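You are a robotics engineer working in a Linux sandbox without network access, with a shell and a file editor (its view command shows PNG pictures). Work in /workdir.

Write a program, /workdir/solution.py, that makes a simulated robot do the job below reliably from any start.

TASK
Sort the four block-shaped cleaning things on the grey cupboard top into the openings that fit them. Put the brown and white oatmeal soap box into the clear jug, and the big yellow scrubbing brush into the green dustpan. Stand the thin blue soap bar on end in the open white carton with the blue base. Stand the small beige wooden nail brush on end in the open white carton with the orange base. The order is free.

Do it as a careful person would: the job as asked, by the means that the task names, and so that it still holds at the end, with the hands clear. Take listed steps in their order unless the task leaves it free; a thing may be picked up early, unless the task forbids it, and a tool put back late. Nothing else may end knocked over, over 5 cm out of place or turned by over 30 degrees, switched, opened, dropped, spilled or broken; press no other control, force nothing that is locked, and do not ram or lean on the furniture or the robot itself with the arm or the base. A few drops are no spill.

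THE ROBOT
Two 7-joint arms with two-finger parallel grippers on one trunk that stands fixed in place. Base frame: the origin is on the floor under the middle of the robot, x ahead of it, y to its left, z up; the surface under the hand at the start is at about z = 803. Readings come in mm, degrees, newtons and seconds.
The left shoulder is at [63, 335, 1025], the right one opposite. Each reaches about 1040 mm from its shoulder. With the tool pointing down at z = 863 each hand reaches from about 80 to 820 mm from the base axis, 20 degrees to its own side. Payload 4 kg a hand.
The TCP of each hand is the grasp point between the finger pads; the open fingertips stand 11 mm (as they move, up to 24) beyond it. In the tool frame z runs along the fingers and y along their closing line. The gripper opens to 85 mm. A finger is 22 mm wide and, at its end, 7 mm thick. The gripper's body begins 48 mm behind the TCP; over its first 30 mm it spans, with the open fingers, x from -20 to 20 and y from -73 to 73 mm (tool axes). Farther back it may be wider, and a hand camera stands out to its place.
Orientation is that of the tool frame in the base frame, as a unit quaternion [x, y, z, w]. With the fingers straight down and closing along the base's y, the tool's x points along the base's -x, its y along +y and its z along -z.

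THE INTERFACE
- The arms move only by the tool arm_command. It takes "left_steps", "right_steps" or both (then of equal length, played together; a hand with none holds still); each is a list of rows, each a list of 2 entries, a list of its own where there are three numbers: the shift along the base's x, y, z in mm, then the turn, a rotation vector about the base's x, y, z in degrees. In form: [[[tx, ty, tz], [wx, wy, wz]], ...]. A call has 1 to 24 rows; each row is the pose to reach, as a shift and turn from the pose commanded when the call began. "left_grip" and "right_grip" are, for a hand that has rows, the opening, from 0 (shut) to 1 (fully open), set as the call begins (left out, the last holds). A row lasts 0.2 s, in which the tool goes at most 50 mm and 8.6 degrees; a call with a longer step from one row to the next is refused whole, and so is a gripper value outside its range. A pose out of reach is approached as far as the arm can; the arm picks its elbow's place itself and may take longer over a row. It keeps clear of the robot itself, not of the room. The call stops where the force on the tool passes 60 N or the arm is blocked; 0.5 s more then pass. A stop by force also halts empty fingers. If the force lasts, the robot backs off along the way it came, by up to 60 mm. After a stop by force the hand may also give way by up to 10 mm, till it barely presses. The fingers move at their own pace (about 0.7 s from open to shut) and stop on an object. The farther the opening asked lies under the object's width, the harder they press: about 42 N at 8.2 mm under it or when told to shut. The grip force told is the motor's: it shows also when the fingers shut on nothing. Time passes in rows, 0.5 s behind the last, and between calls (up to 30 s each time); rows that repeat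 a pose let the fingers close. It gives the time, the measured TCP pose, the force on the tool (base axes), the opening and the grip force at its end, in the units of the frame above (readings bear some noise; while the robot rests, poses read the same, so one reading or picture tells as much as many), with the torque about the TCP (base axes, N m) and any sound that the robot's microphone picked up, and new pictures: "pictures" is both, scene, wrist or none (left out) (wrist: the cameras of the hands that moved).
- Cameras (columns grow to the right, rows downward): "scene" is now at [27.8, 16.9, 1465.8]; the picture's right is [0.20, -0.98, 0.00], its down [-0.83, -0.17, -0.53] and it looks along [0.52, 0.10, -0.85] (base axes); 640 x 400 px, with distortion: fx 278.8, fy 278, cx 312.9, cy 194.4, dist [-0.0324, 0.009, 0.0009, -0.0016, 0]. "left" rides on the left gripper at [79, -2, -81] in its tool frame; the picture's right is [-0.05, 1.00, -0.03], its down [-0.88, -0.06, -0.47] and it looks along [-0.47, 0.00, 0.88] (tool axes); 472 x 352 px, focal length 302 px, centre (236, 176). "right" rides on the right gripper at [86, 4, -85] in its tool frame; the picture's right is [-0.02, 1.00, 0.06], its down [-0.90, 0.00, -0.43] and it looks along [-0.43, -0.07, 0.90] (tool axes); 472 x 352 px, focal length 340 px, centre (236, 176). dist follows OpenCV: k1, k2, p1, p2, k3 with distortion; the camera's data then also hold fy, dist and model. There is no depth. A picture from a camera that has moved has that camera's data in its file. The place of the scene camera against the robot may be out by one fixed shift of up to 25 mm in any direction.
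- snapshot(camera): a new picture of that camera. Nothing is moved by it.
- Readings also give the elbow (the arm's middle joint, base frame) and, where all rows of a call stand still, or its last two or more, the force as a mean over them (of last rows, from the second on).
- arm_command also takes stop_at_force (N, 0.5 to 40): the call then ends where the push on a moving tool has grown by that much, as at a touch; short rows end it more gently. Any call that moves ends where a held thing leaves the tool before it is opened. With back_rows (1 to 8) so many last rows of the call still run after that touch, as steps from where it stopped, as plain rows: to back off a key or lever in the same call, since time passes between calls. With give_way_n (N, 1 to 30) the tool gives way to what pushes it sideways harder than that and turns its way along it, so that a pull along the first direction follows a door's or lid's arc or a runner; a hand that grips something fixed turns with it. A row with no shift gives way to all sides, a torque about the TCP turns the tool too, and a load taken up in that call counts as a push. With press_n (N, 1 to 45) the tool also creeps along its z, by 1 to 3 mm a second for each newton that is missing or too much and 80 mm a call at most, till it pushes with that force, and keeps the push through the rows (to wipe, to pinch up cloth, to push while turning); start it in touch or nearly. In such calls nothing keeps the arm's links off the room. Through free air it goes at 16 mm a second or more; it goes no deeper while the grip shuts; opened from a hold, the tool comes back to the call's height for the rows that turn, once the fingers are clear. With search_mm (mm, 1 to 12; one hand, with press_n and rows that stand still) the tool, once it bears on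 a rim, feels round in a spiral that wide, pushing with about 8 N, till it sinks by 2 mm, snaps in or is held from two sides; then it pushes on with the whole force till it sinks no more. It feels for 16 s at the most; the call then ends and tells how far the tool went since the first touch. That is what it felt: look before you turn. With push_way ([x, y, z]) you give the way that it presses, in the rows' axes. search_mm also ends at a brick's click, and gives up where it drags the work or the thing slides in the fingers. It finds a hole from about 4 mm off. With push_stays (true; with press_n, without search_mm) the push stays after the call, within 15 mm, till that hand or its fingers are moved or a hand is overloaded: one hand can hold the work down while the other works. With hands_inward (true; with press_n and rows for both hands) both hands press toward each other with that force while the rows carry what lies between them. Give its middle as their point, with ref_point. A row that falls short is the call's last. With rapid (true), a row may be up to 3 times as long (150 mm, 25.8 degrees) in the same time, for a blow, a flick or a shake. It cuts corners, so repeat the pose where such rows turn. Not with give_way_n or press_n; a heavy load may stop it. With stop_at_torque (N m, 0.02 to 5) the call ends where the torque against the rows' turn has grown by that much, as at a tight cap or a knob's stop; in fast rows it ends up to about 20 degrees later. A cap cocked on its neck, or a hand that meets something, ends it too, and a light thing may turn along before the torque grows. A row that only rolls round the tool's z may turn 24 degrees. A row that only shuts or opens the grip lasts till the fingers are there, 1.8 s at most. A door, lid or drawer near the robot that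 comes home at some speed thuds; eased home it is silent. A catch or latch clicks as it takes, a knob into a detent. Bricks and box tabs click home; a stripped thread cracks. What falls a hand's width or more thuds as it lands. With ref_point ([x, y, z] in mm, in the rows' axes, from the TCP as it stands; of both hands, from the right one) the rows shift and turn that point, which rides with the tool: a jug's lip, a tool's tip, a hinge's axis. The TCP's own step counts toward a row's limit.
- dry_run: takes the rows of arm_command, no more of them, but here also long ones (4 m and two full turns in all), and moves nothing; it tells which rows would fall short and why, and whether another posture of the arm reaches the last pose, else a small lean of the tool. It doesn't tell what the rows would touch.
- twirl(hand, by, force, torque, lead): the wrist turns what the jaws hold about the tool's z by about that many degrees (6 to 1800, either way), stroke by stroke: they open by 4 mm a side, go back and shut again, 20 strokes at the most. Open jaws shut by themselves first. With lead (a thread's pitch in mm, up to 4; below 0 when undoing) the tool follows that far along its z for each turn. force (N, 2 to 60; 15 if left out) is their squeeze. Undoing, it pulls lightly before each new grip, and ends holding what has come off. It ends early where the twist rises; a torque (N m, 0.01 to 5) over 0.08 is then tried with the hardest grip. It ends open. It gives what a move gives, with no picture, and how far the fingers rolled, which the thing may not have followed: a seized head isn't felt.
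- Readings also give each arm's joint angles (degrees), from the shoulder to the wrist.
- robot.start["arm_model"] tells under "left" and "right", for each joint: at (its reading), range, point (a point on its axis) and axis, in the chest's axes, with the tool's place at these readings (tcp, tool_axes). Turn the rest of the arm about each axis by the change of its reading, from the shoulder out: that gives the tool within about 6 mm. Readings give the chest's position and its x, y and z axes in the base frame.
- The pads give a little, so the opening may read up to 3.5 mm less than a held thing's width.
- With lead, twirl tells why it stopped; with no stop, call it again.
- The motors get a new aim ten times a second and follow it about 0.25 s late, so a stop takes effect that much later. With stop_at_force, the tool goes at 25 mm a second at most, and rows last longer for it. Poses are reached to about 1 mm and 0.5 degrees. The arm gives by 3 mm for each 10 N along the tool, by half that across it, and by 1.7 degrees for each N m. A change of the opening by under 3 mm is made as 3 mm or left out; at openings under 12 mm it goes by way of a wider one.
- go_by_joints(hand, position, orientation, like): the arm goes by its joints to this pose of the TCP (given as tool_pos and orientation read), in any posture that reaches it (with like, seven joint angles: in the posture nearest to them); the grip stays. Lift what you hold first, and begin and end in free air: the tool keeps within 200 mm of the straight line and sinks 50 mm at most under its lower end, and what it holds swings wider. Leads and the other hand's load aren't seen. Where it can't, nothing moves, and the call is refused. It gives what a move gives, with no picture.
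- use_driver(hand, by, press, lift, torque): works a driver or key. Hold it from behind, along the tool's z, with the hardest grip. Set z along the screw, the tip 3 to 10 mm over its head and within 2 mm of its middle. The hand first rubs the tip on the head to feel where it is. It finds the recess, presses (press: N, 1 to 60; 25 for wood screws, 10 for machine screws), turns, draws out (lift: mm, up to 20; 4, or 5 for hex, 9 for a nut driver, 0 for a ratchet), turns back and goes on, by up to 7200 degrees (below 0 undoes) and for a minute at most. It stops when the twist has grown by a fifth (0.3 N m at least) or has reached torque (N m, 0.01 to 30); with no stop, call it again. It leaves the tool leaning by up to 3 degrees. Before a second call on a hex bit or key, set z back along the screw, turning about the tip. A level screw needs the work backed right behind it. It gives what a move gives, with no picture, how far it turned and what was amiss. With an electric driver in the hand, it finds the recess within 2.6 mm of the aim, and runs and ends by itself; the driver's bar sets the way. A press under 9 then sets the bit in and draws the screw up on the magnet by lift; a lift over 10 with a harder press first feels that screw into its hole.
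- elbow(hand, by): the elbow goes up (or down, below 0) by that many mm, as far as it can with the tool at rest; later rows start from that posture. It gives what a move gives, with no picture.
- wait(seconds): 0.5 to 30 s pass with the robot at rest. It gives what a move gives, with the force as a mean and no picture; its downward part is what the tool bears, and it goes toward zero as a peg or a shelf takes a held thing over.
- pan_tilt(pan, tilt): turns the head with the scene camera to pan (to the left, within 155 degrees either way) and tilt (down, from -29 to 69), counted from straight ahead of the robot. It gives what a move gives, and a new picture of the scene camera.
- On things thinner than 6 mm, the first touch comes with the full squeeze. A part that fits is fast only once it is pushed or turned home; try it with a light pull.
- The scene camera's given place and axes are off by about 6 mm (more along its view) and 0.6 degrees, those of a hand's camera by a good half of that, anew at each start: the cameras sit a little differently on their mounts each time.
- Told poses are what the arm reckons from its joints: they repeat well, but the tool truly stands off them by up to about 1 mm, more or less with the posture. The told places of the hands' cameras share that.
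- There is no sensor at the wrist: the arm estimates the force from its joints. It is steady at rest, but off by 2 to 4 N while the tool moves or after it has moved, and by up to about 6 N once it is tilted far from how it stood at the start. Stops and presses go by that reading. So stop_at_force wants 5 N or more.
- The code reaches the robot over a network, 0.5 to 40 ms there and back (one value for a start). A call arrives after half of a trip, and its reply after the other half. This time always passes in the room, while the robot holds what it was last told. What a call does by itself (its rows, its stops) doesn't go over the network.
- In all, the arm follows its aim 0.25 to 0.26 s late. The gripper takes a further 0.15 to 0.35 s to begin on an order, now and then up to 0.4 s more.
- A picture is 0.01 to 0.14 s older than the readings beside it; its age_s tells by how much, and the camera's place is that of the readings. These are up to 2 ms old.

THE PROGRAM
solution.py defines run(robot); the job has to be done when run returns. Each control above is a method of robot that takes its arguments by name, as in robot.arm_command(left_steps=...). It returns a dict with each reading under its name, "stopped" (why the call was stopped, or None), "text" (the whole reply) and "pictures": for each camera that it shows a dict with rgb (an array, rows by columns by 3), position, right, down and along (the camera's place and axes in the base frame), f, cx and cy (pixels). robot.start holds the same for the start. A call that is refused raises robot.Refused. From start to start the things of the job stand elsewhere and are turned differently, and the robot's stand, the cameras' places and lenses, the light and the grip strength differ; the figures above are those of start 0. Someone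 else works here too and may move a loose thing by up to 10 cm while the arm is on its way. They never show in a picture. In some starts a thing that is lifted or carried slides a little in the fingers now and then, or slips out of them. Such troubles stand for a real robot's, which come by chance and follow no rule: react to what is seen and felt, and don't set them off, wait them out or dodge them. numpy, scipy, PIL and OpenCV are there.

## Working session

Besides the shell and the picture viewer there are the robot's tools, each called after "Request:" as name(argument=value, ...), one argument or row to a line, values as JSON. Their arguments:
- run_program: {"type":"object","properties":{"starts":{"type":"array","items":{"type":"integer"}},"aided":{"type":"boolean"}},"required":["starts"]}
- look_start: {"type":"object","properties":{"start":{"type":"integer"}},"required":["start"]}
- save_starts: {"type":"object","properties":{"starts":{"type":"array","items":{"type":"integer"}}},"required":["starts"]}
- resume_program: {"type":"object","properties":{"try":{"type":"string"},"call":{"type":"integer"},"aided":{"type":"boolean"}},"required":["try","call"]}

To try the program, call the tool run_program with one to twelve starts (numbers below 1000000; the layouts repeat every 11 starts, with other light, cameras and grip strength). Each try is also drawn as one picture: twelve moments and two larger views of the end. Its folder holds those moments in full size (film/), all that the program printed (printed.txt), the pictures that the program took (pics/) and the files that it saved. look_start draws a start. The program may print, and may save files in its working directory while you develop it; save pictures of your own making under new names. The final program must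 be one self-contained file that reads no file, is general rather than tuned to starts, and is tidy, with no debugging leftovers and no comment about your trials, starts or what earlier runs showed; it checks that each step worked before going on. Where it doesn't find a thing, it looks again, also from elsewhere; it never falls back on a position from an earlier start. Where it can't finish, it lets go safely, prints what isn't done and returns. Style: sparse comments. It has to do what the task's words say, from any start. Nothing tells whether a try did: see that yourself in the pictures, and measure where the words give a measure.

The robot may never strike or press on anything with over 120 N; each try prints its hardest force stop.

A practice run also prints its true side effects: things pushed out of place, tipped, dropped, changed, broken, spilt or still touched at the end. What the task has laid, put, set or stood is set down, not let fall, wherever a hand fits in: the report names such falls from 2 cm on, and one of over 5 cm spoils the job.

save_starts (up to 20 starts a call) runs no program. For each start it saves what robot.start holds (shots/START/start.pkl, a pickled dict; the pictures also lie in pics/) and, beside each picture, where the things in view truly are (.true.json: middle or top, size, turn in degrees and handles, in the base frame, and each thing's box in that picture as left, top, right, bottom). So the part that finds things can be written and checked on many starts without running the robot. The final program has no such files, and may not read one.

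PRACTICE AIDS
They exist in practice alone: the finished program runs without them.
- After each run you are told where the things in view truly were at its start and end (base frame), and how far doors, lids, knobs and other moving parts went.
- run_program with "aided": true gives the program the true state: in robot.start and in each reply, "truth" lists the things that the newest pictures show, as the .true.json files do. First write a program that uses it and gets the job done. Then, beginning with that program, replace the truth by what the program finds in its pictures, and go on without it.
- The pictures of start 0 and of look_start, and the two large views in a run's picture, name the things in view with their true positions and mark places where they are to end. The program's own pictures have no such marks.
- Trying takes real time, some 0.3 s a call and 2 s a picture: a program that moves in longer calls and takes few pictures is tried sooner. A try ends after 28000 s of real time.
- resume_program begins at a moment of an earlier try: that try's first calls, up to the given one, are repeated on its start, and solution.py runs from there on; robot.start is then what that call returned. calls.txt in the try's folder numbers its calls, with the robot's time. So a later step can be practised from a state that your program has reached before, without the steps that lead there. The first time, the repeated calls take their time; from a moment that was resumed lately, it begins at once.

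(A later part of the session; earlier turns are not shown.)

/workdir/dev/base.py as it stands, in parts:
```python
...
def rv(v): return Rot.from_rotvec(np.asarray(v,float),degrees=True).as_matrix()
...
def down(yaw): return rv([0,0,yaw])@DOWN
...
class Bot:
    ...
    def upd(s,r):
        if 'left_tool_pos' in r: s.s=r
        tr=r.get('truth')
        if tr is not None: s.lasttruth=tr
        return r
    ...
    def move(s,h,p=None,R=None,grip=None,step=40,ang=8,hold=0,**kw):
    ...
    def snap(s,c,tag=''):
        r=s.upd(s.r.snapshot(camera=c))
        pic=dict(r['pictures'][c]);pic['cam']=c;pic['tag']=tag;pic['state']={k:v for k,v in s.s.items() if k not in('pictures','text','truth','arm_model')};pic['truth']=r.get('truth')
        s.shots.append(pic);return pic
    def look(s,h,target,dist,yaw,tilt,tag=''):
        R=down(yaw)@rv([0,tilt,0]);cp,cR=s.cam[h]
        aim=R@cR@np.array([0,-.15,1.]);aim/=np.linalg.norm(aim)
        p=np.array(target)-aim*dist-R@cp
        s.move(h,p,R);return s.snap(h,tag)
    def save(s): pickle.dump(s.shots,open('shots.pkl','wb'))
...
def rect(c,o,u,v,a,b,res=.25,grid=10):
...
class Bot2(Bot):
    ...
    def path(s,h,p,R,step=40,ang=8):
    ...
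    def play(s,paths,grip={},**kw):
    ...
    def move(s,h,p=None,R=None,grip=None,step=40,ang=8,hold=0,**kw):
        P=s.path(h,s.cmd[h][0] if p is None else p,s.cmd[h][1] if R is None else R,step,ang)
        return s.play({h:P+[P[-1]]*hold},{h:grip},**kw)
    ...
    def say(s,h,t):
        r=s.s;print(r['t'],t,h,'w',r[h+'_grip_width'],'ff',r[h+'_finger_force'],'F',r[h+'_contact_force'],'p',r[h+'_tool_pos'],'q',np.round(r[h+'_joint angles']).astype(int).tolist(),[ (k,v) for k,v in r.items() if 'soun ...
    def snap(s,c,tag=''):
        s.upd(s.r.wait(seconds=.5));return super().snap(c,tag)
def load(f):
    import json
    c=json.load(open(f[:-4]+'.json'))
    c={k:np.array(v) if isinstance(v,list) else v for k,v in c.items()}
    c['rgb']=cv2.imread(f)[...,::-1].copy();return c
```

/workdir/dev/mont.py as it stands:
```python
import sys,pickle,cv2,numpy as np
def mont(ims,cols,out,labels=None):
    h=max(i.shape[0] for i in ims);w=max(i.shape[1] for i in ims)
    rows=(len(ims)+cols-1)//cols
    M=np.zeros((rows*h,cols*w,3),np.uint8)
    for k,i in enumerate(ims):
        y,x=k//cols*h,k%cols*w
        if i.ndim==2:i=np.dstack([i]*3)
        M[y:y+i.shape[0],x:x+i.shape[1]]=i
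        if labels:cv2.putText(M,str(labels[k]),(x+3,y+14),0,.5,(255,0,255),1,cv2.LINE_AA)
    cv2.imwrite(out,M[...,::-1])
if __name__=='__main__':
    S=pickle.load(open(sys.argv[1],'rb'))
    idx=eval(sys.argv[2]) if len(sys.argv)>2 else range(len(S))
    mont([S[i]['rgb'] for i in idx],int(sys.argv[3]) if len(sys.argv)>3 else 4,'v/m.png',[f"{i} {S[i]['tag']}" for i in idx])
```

Request:
run_program(
  starts=[11],
  aided=true,
)

```text
start 11: the program ran to its end; ended at 186 s after 125 calls; force stops 0; side effects: none; picture: runs/005_start11/film.png
truly, at the start (base frame, mm): blue soap bar middle [548.0, -45.0, 808.0], turned -111.0 degrees; light bulb box middle [437.0, -209.0, 862.0], turned -10.0 degrees; nail brush middle [339.0, -255.0, 820.0], turned 125.0 degrees; light bulb box middle [319.0, 70.0, 862.0], turned 16.0 degrees; soap box middle [440.0, 108.0, 820.0], turned 172.0 degrees; measuring jug middle [569.0, 118.0, 876.0], turned 69.0 degrees; scrubbing brush middle [361.0, 220.0, 845.0], turned 175.0 degrees; dustpan middle [509.0, 374.0, 835.0], turned 173.0 degrees
truly, at the end (base frame, mm): blue soap bar middle [548.0, -45.0, 808.0], turned -111.0 degrees; light bulb box middle [437.0, -209.0, 862.0], turned -10.0 degrees; nail brush middle [329.0, 72.0, 854.0], turned 16.0 degrees; light bulb box middle [321.0, 70.0, 862.0], turned 16.0 degrees; soap box middle [565.0, 105.0, 853.0], turned -111.0 degrees; measuring jug middle [569.0, 116.0, 876.0], turned 69.0 degrees; scrubbing brush middle [489.0, 377.0, 849.0], turned -97.0 degrees; dustpan middle [509.0, 374.0, 835.0], turned 173.0 degrees
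truly, parts that move: left cupboard door turns from 0 (shut) to 108 (open) degrees: 0 at the start, 0 to 0 on the way, 0 at the end; right cupboard door turns from 0 (shut) to 108 (open) degrees: 0 at the start, 0 to 0 on the way, 0 at the end
.0, 'tilt': 88, 'foot_top_z': [846.0, 943.0]}
95.2 grip 40.0 right w 40.5 ff 0.1 F [0.6, 0.9, -1.8] p [321.4, 69.3, 946.5] q [65, 28, 13, 89, -6, 64, 55] []
{'name': 'nail brush', 'centre': [329.0, 72.0, 854.0], 'size': [95.0, 36.0, 34.0], 'yaw': 16.0, 'tilt': 86, 'foot_top_z': [805.0, 902.0]}
115.3 grip 53.0 left w 61.2 ff 29.3 F [-1.9, 1.7, -0.4] p [443.4, 107.2, 830.2] q [28, 30, -8, 115, 20, 26, 137] []
118.6 lifted left w 60.9 ff 28.8 F [-2.0, -0.2, -3.0] p [443.9, 107.7, 1040.0] q [22, 13, -14, 95, 9, 63, 149] []
{'name': 'soap box', 'centre': [400.0, -12.0, 1043.0], 'size': [92.0, 62.0, 34.0], 'yaw': 89.0, 'tilt': 56, 'foot_top_z': [995.0, 1090.0]}
137.1 grip 22.0 right w 36.4 ff 29.8 F [-1.0, -3.3, -2.0] p [400.6, -41.1, 1083.7] q [58, 12, 55, 108, -57, 74, 18] []
137.1  left w 61.2 ff 29.4 F [-3.2, 1.6, -2.3] p [401.0, 1.6, 1060.9] q [18, 14, 8, 116, -70, 63, -58] []
138.4 grip 82.0 left w 82.3 ff 0.1 F [-3.1, 0.1, -2.7] p [400.1, -0.3, 1059.9] q [18, 14, 8, 116, -70, 63, -58] []
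138.4  right w 34.7 ff 29.9 F [0.7, 0.8, -2.2] p [400.0, -39.5, 1084.5] q [58, 12, 55, 108, -58, 74, 18] []
141.2 grip 85 left w 85.3 ff 0.1 F [-2.6, -2.9, -3.0] p [399.3, 63.4, 1124.0] q [12, 8, 12, 110, -61, 76, -65] []
{'name': 'soap box', 'centre': [400.0, -6.0, 1045.0], 'size': [92.0, 62.0, 34.0], 'yaw': 90.0, 'tilt': 52, 'foot_top_z': [998.0, 1092.0]}
short right [ 564.  105. 1060.] [ 555.9   98.6 1060.8] [10.3  2.4] [39.9, 58.7, 0.1, 7.4, -2.0, 112.3, 138.6] None
{'name': 'soap box', 'centre': [566.0, 106.0, 1001.0], 'size': [92.0, 62.0, 34.0], 'yaw': 34.0, 'tilt': 93, 'foot_top_z': [952.0, 1050.0]}
163.6 over right w 33.3 ff 29.6 F [-0.6, 0.2, -0.9] p [562.7, 103.0, 1054.7] q [42, 61, 86, 3, -86, 116, 139] []
short right [562. 104. 899.] [562.1 103.3 909.5] [10.8  0.1] [60.6, 68.6, 82.3, 45.4, -71.7, 99.0, 163.9] stopped in row 8 (right hand): the force on the tool changed by as much as was asked; the commanded pose now lies on the row's line, as far along as the tool got
172.7 in right w 33.3 ff 29.6 F [0.6, -0.3, -0.5] p [562.1, 103.3, 909.5] q [61, 69, 82, 45, -72, 99, 164] []
{'name': 'soap box', 'centre': [565.0, 106.0, 856.0], 'size': [92.0, 62.0, 34.0], 'yaw': 38.0, 'tilt': 93, 'foot_top_z': [807.0, 904.0]}
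176.4 grip 40.0 right w 38.8 ff 0.2 F [0.5, 0.3, -0.4] p [561.9, 103.6, 909.5] q [61, 69, 82, 45, -72, 99, 164] []
{'name': 'soap box', 'centre': [565.0, 105.0, 853.0], 'size': [92.0, 62.0, 34.0], 'yaw': -111.0, 'tilt': 90, 'foot_top_z': [807.0, 899.0]}
```

```bash
cd /workdir; cut -c1-200 runs/005_start11/printed.txt | head -24; python dev/mont.py runs/005_start11/shots.pkl "[1,3,6,8,10,11,12,13,14,15,17,19,21,23,24,25,26,27,28,30]" 5;  cat > t4.py <<'E'
import sys;sys.path.insert(0,'dev')
from base import *;from mont import mont
S=pickle.load(open('runs/005_start11/shots.pkl','rb'))
im=cv2.imread('v/m.png');cv2.imwrite('v/m.png',cv2.resize(im,None,fx=.8,fy=.8,interpolation=cv2.INTER_AREA))
mont([rect(S[0],[500,50,803],np.array([0,-1,0]),np.array([-1,0,0]),500,300,1.3,50),S[0]['rgb']],2,'v/n.png')
E
python t4.py
```

```text
19.2 grip 0 left w 25.5 ff 30.2 F [-2.0, 0.0, 1.7] p [360.9, 220.0, 879.7] q [-9, 20, -36, 122, 18, 42, 146] []
20.7 lifted left w 25.5 ff 29.6 F [-1.0, 2.9, -1.5] p [360.7, 219.8, 980.2] q [-16, 10, -41, 112, 7, 61, 157] []
{'name': 'scrubbing brush', 'centre': [361.0, 220.0, 946.0], 'size': [163.0, 63.0, 84.0], 'yaw': 175.0, 'tilt': 0, 'foot_top_z': [904.0, 988.0], 'handles': [[371.0, 219.0, 979.0]]}
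short left [490. 377. 878.] [490.7 376.6 889.7] [11.7  0.6] [-16.8, 28.2, -15.4, 102.2, 10.0, 51.0, 93.5] stopped in row 8 (left hand): the force on the tool changed by as much as was asked; the comma
28.9 down left w 25.5 ff 29.8 F [-1.2, 0.6, -0.2] p [490.7, 376.6, 889.7] q [-17, 28, -15, 102, 10, 51, 94] []
{'name': 'scrubbing brush', 'centre': [490.0, 377.0, 849.0], 'size': [163.0, 63.0, 84.0], 'yaw': -97.0, 'tilt': 0, 'foot_top_z': [807.0, 892.0], 'handles': [[492.0, 387.0, 882.0]]}
31.1 grip 55 left w 54.7 ff 0.0 F [-0.6, 0.1, 0.1] p [490.2, 376.9, 890.0] q [-17, 28, -16, 102, 10, 51, 94] []
{'name': 'scrubbing brush', 'centre': [489.0, 377.0, 849.0], 'size': [163.0, 63.0, 84.0], 'yaw': -97.0, 'tilt': 0, 'foot_top_z': [807.0, 891.0], 'handles': [[490.0, 387.0, 882.0]]}
46.8 grip 27.0 left w 36.0 ff 29.5 F [-1.4, 0.3, -0.6] p [343.1, -261.6, 836.3] q [59, 59, -15, 51, 14, 71, -16] []
50.1 lifted left w 36.0 ff 29.3 F [-0.2, 1.1, -1.1] p [342.3, -262.4, 1039.9] q [63, 58, -14, 13, 13, 108, -11] []
{'name': 'nail brush', 'centre': [399.0, -18.0, 1053.0], 'size': [95.0, 36.0, 34.0], 'yaw': -91.0, 'tilt': 42, 'foot_top_z': [1008.0, 1097.0]}
64.7 grip 22.0 right w 34.3 ff 30.2 F [0.2, -3.7, -0.8] p [400.1, -54.9, 1089.7] q [17, 8, 8, 107, -50, 67, 13] []
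64.7  left w 36.0 ff 29.8 F [-1.2, 2.9, -0.5] p [400.0, 1.1, 1061.4] q [14, 12, -5, 108, -52, 57, -79] []
66.0 grip 56.0 left w 56.8 ff 0.1 F [-2.0, -2.2, -2.4] p [399.1, -0.1, 1060.3] q [14, 12, -5, 108, -52, 56, -79] []
66.0  right w 34.3 ff 29.4 F [0.1, -0.2, -1.2] p [399.6, -52.8, 1090.3] q [17, 8, 8, 107, -50, 67, 13] []
68.8 grip 85 left w 85.3 ff 0.1 F [-1.9, -2.3, -2.0] p [399.5, 63.2, 1123.3] q [8, 6, 0, 102, -47, 71, -82] []
{'name': 'nail brush', 'centre': [399.0, -15.0, 1054.0], 'size': [95.0, 36.0, 34.0], 'yaw': -91.0, 'tilt': 42, 'foot_top_z': [1010.0, 1099.0]}
{'name': 'nail brush', 'centre': [318.0, 67.0, 979.0], 'size': [95.0, 36.0, 34.0], 'yaw': 11.0, 'tilt': 88, 'foot_top_z': [931.0, 1028.0]}
87.3 over right w 34.3 ff 29.2 F [-0.7, 0.6, -0.8] p [319.3, 68.4, 1031.5] q [67, 24, 15, 79, -6, 78, 54] []
92.1 in right w 34.3 ff 29.7 F [-0.1, 0.7, -2.2] p [321.1, 69.3, 946.6] q [65, 28, 13, 89, -6, 64, 55] []
{'name': 'nail brush', 'centre': [320.0, 68.0, 894.0], 'size': [95.0, 36.0, 34.0], 'yaw': 11.0, 'tilt': 88, 'foot_top_z': [846.0, 943.0]}
95.2 grip 40.0 right w 40.5 ff 0.1 F [0.6, 0.9, -1.8] p [321.4, 69.3, 946.5] q [65, 28, 13, 89, -6, 64, 55] []
{'name': 'nail brush', 'centre': [329.0, 72.0, 854.0], 'size': [95.0, 36.0, 34.0], 'yaw': 16.0, 'tilt': 86, 'foot_top_z': [805.0, 902.0]}
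115.3 grip 53.0 left w 61.2 ff 29.3 F [-1.9, 1.7, -0.4] p [443.4, 107.2, 830.2] q [28, 30, -8, 115, 20, 26, 137] []
```

View /workdir/v/m.png

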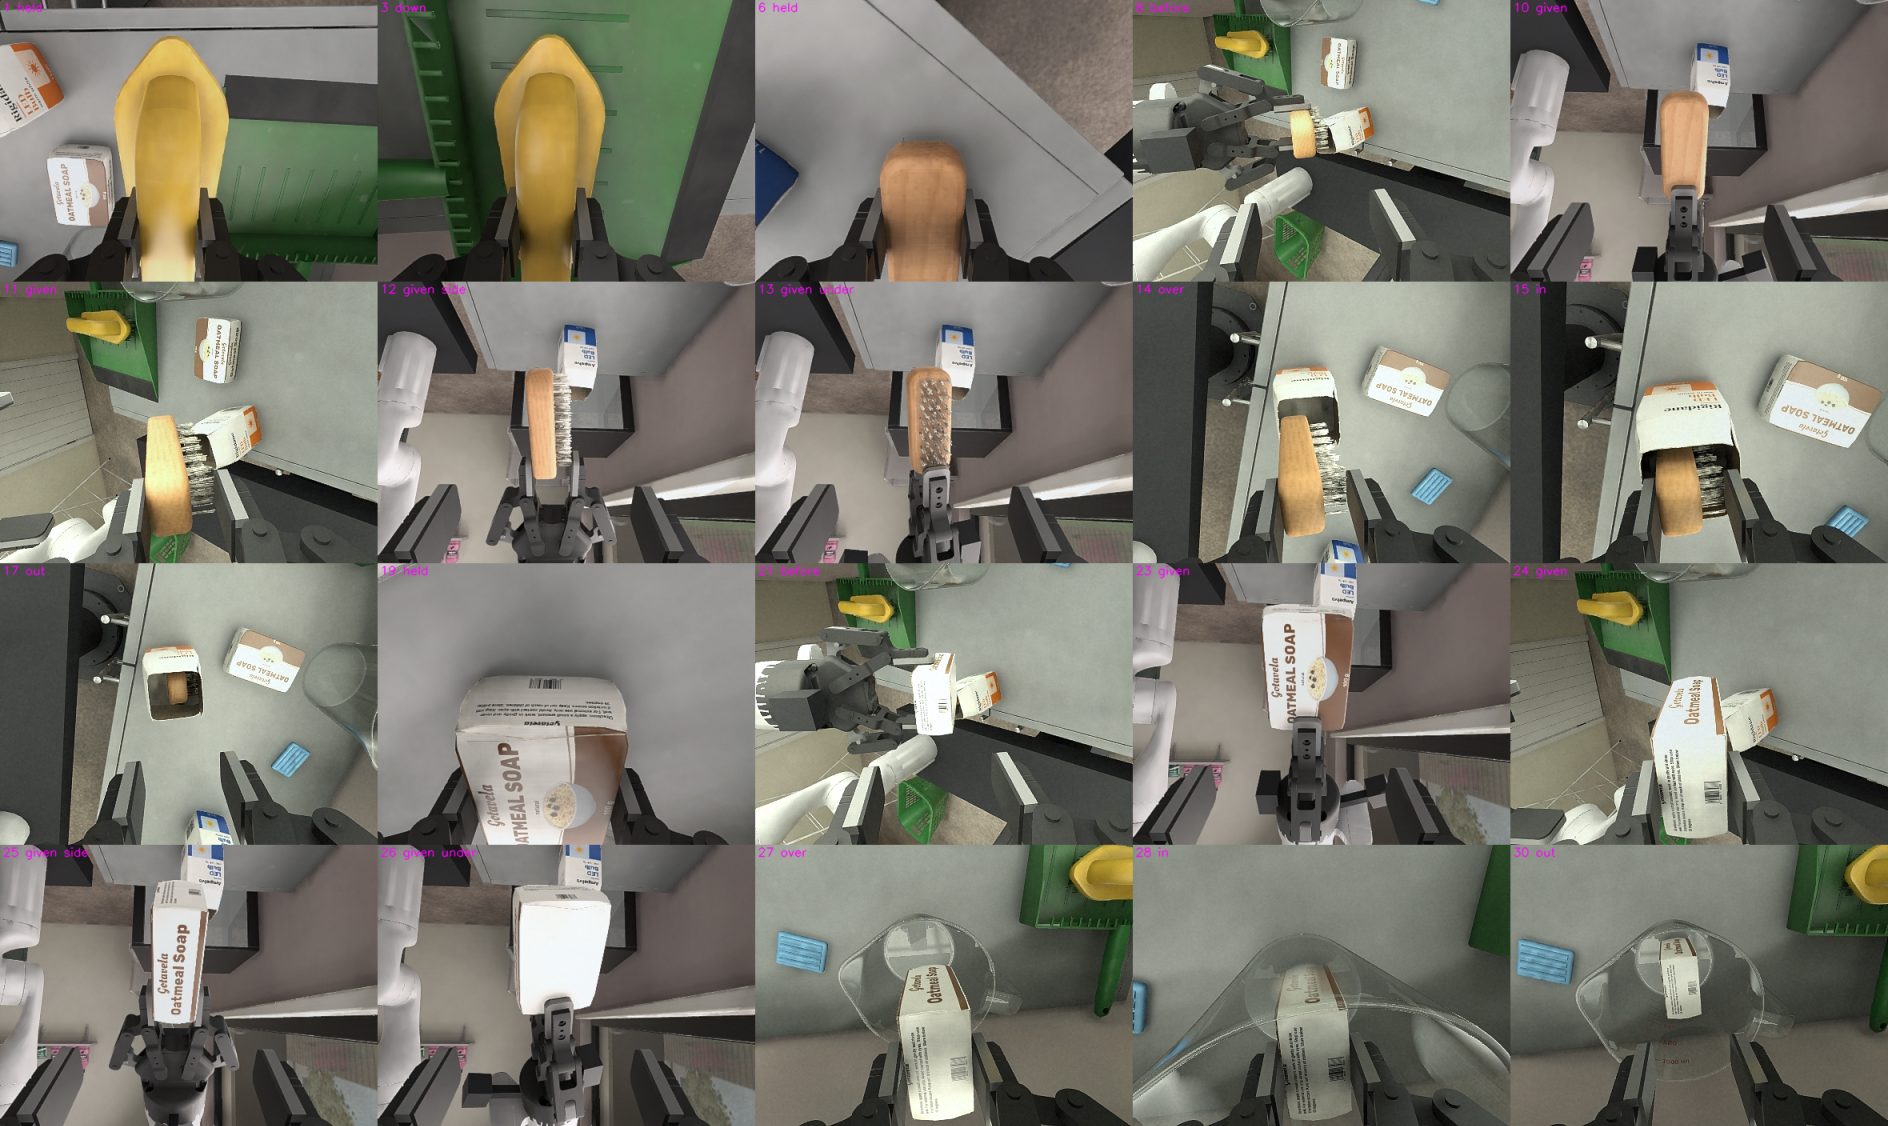

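View /workdir/v/n.png

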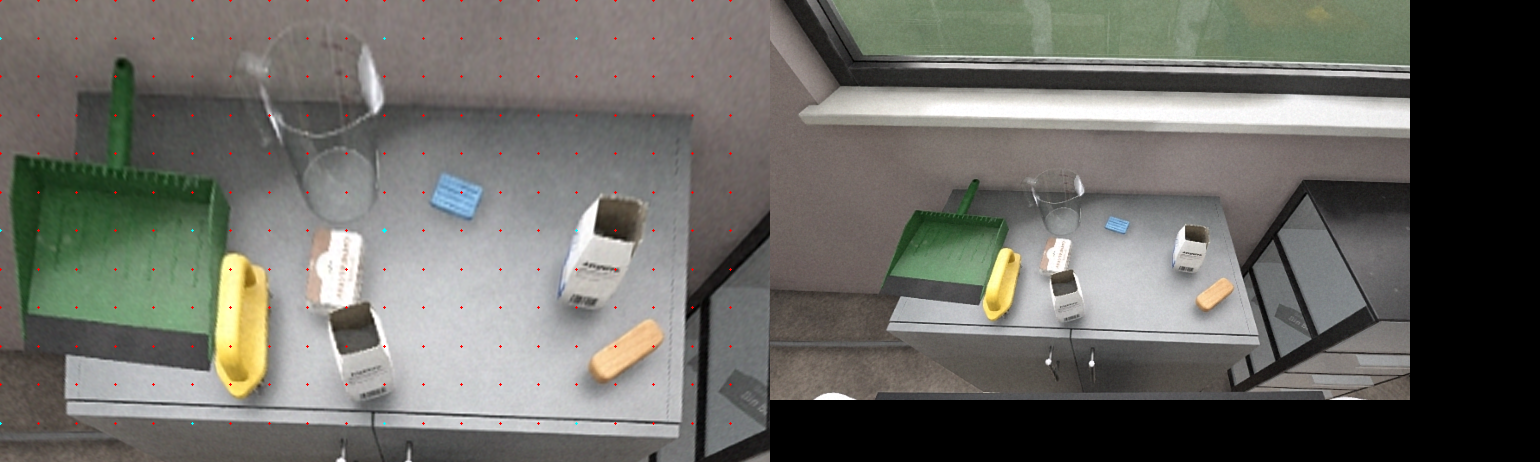

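```bash
cd /workdir; cat >> dev/base.py <<'E'
def ray(c,uv):
    uv=np.asarray(uv,float)
    n=(uv-[c['cx'],c['cy']])/[c['f'],c.get('fy',c['f'])]
    if c.get('dist') is not None:
        n=cv2.undistortPoints(n.reshape(-1,1,2),np.eye(3),np.array(c['dist'],float)).reshape(n.shape)
    d=c['along']+n[...,:1]*c['right']+n[...,1:]*c['down'];return d/np.linalg.norm(d,axis=-1,keepdims=True)
def tri(*obs):
    A=0;b=0
    for c,uv in obs:
        d=ray(c,uv);M=np.eye(3)-np.outer(d,d);A=A+M;b=b+M@c['position']
    return np.linalg.solve(A,b)
def onz(c,uv,z):
    d=ray(c,uv);return c['position']+d*((z-c['position'][2])/d[...,2:])
E
cat > t4.py <<'E'
import sys;sys.path.insert(0,'dev')
from base import *;from mont import mont
np.set_printoptions(precision=1,suppress=True)
S=pickle.load(open('runs/005_start11/shots.pkl','rb'))
s=S[0];l=load('runs/004_start11/pics/017_left.png')
C=[onz(s,uv,803) for uv in [(181,189),(449,197),(490,344),(117,330)]]
print(C)
o=C[1];ey=(C[0]-C[1]);ey/=np.linalg.norm(ey);ex=np.cross(ey,[0,0,1]);R=np.array([ex,ey,[0,0,1]])
print('cab',R@(tri((s,(535,181)),(l,(309,87)))-o),R@(tri((s,(605,320)),(l,(169,87)))-o))
l2=load('runs/004_start11/pics/043_left.png')
mont([cv2.resize(l['rgb'][120:,260:],None,fx=3,fy=3),cv2.resize(s['rgb'][:232,:212],None,fx=3,fy=3)],2,'v/m.png')
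E
python t4.py
```

```text
[array([682.4, 456.3, 803. ]), array([ 648.8, -348. ,  803. ]), array([ 233.2, -331.7,  803. ]), array([262.6, 462.5, 803. ])]
cab [  25.9 -227.3  -54.5] [-363.1 -291.2 -103.3]
```

View /workdir/v/m.png

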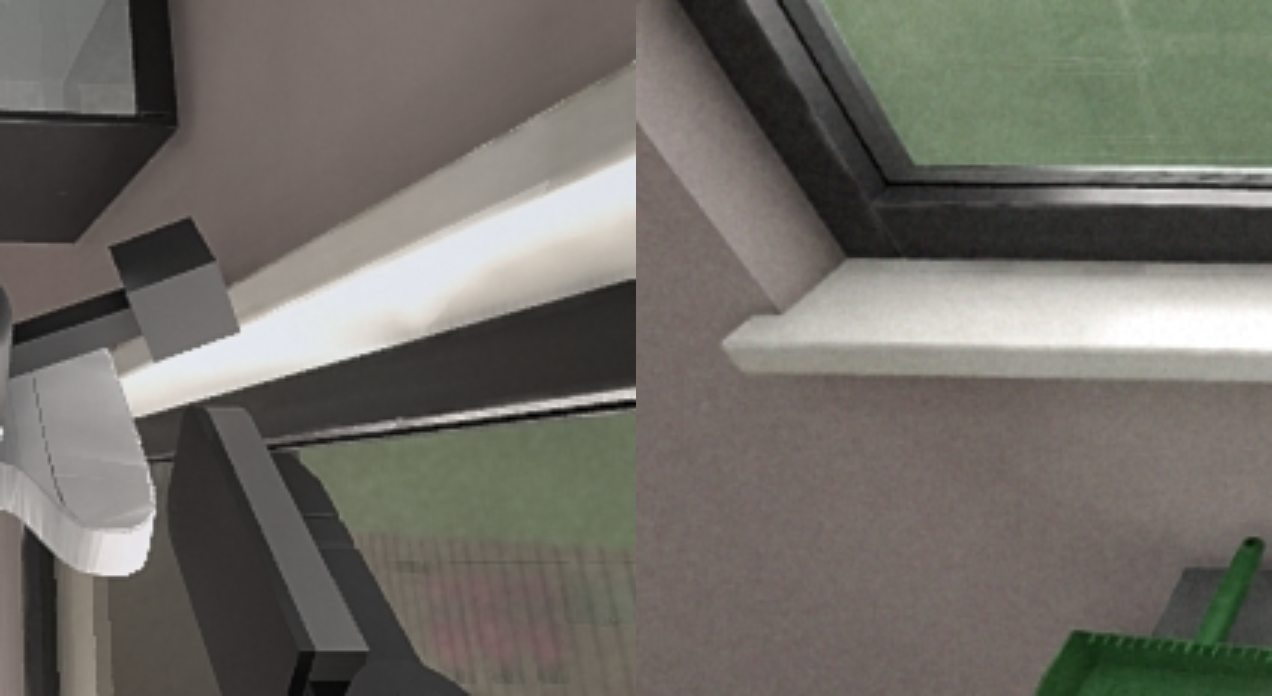

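```bash
cd /workdir; cat >> t4.py <<'E'
print('cab',R@(tri((s,(535,181)),(l,(317,158)))-o),R@(tri((s,(605,320)),(l,(167,158)))-o))
def t2(a,b):
    p1,d1,p2,d2=[(R@v)[[0,2]] for v in (l['position']-o,ray(l,a),s['position']-o,ray(s,b))]
    t=np.linalg.solve(np.array([d1,-d2]).T,p2-p1);return p1+t[0]*d1
print(t2((472,140),(188,127)),t2((472,171.7),(188,117.3)),t2((472,213),(188,87.3)))
z=t2((472,171.7),(188,117.3))[1]
print(R@(onz(s,(38.7,105.3),803+z)-o),R@(onz(s,(48,105.3),803+z)-o))
E
python t4.py
```

```text
[array([682.4, 456.3, 803. ]), array([ 648.8, -348. ,  803. ]), array([ 233.2, -331.7,  803. ]), array([262.6, 462.5, 803. ])]
cab [  25.9 -227.3  -54.5] [-363.1 -291.2 -103.3]
cab [  10.5 -223.2   66.5] [-381.  -204.3   86.4]
[-79.8 284.3] [-70.3 302.1] [ 67.4 294.4]
[ -33.3 1005.3  302.1] [-32.9 983.4 302.1]
```

```bash
cd /workdir; cat > dev/e3.py <<'E'
def run(robot):
    b=Bot2(robot)
    try: go(b,robot)
    finally: b.save()
def go(b,robot):
    PR=([300,-560,1180],down(-140));PL=([300,560,1180],down(140))
    b.play({'right':b.path('right',*PR),'left':b.path('left',*PL)})
    b.upd(robot.pan_tilt(pan=5,tilt=54));b.snap('scene','clear')
    for h,s in (('right',-1),('left',1)):
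        y0=50 if h=='right' else -30
        for (x,y),dist,yaw,tilt in (((480,170),440,10,-10),((480,250),420,90,-15),((480,50),340,130,20),((450,200),400,180,20),((470,110),400,260,-15)):
            b.look(h,[x,y0+s*y,800],dist,s*yaw,tilt,f'{h} {yaw}');b.say(h,'')
        if h=='right':
            b.move(h,[400,-100,1050],down(-20)@rv([0,-45,0]));b.snap(h,'sill')
            b.move(h,[430,-100,1250],down(-20)@rv([0,-15,0]));b.snap(h,'sill')
        b.move(h,*(PR if h=='right' else PL))
E
cat dev/base.py dev/e3.py > solution.py
```

```text
(no output)
```

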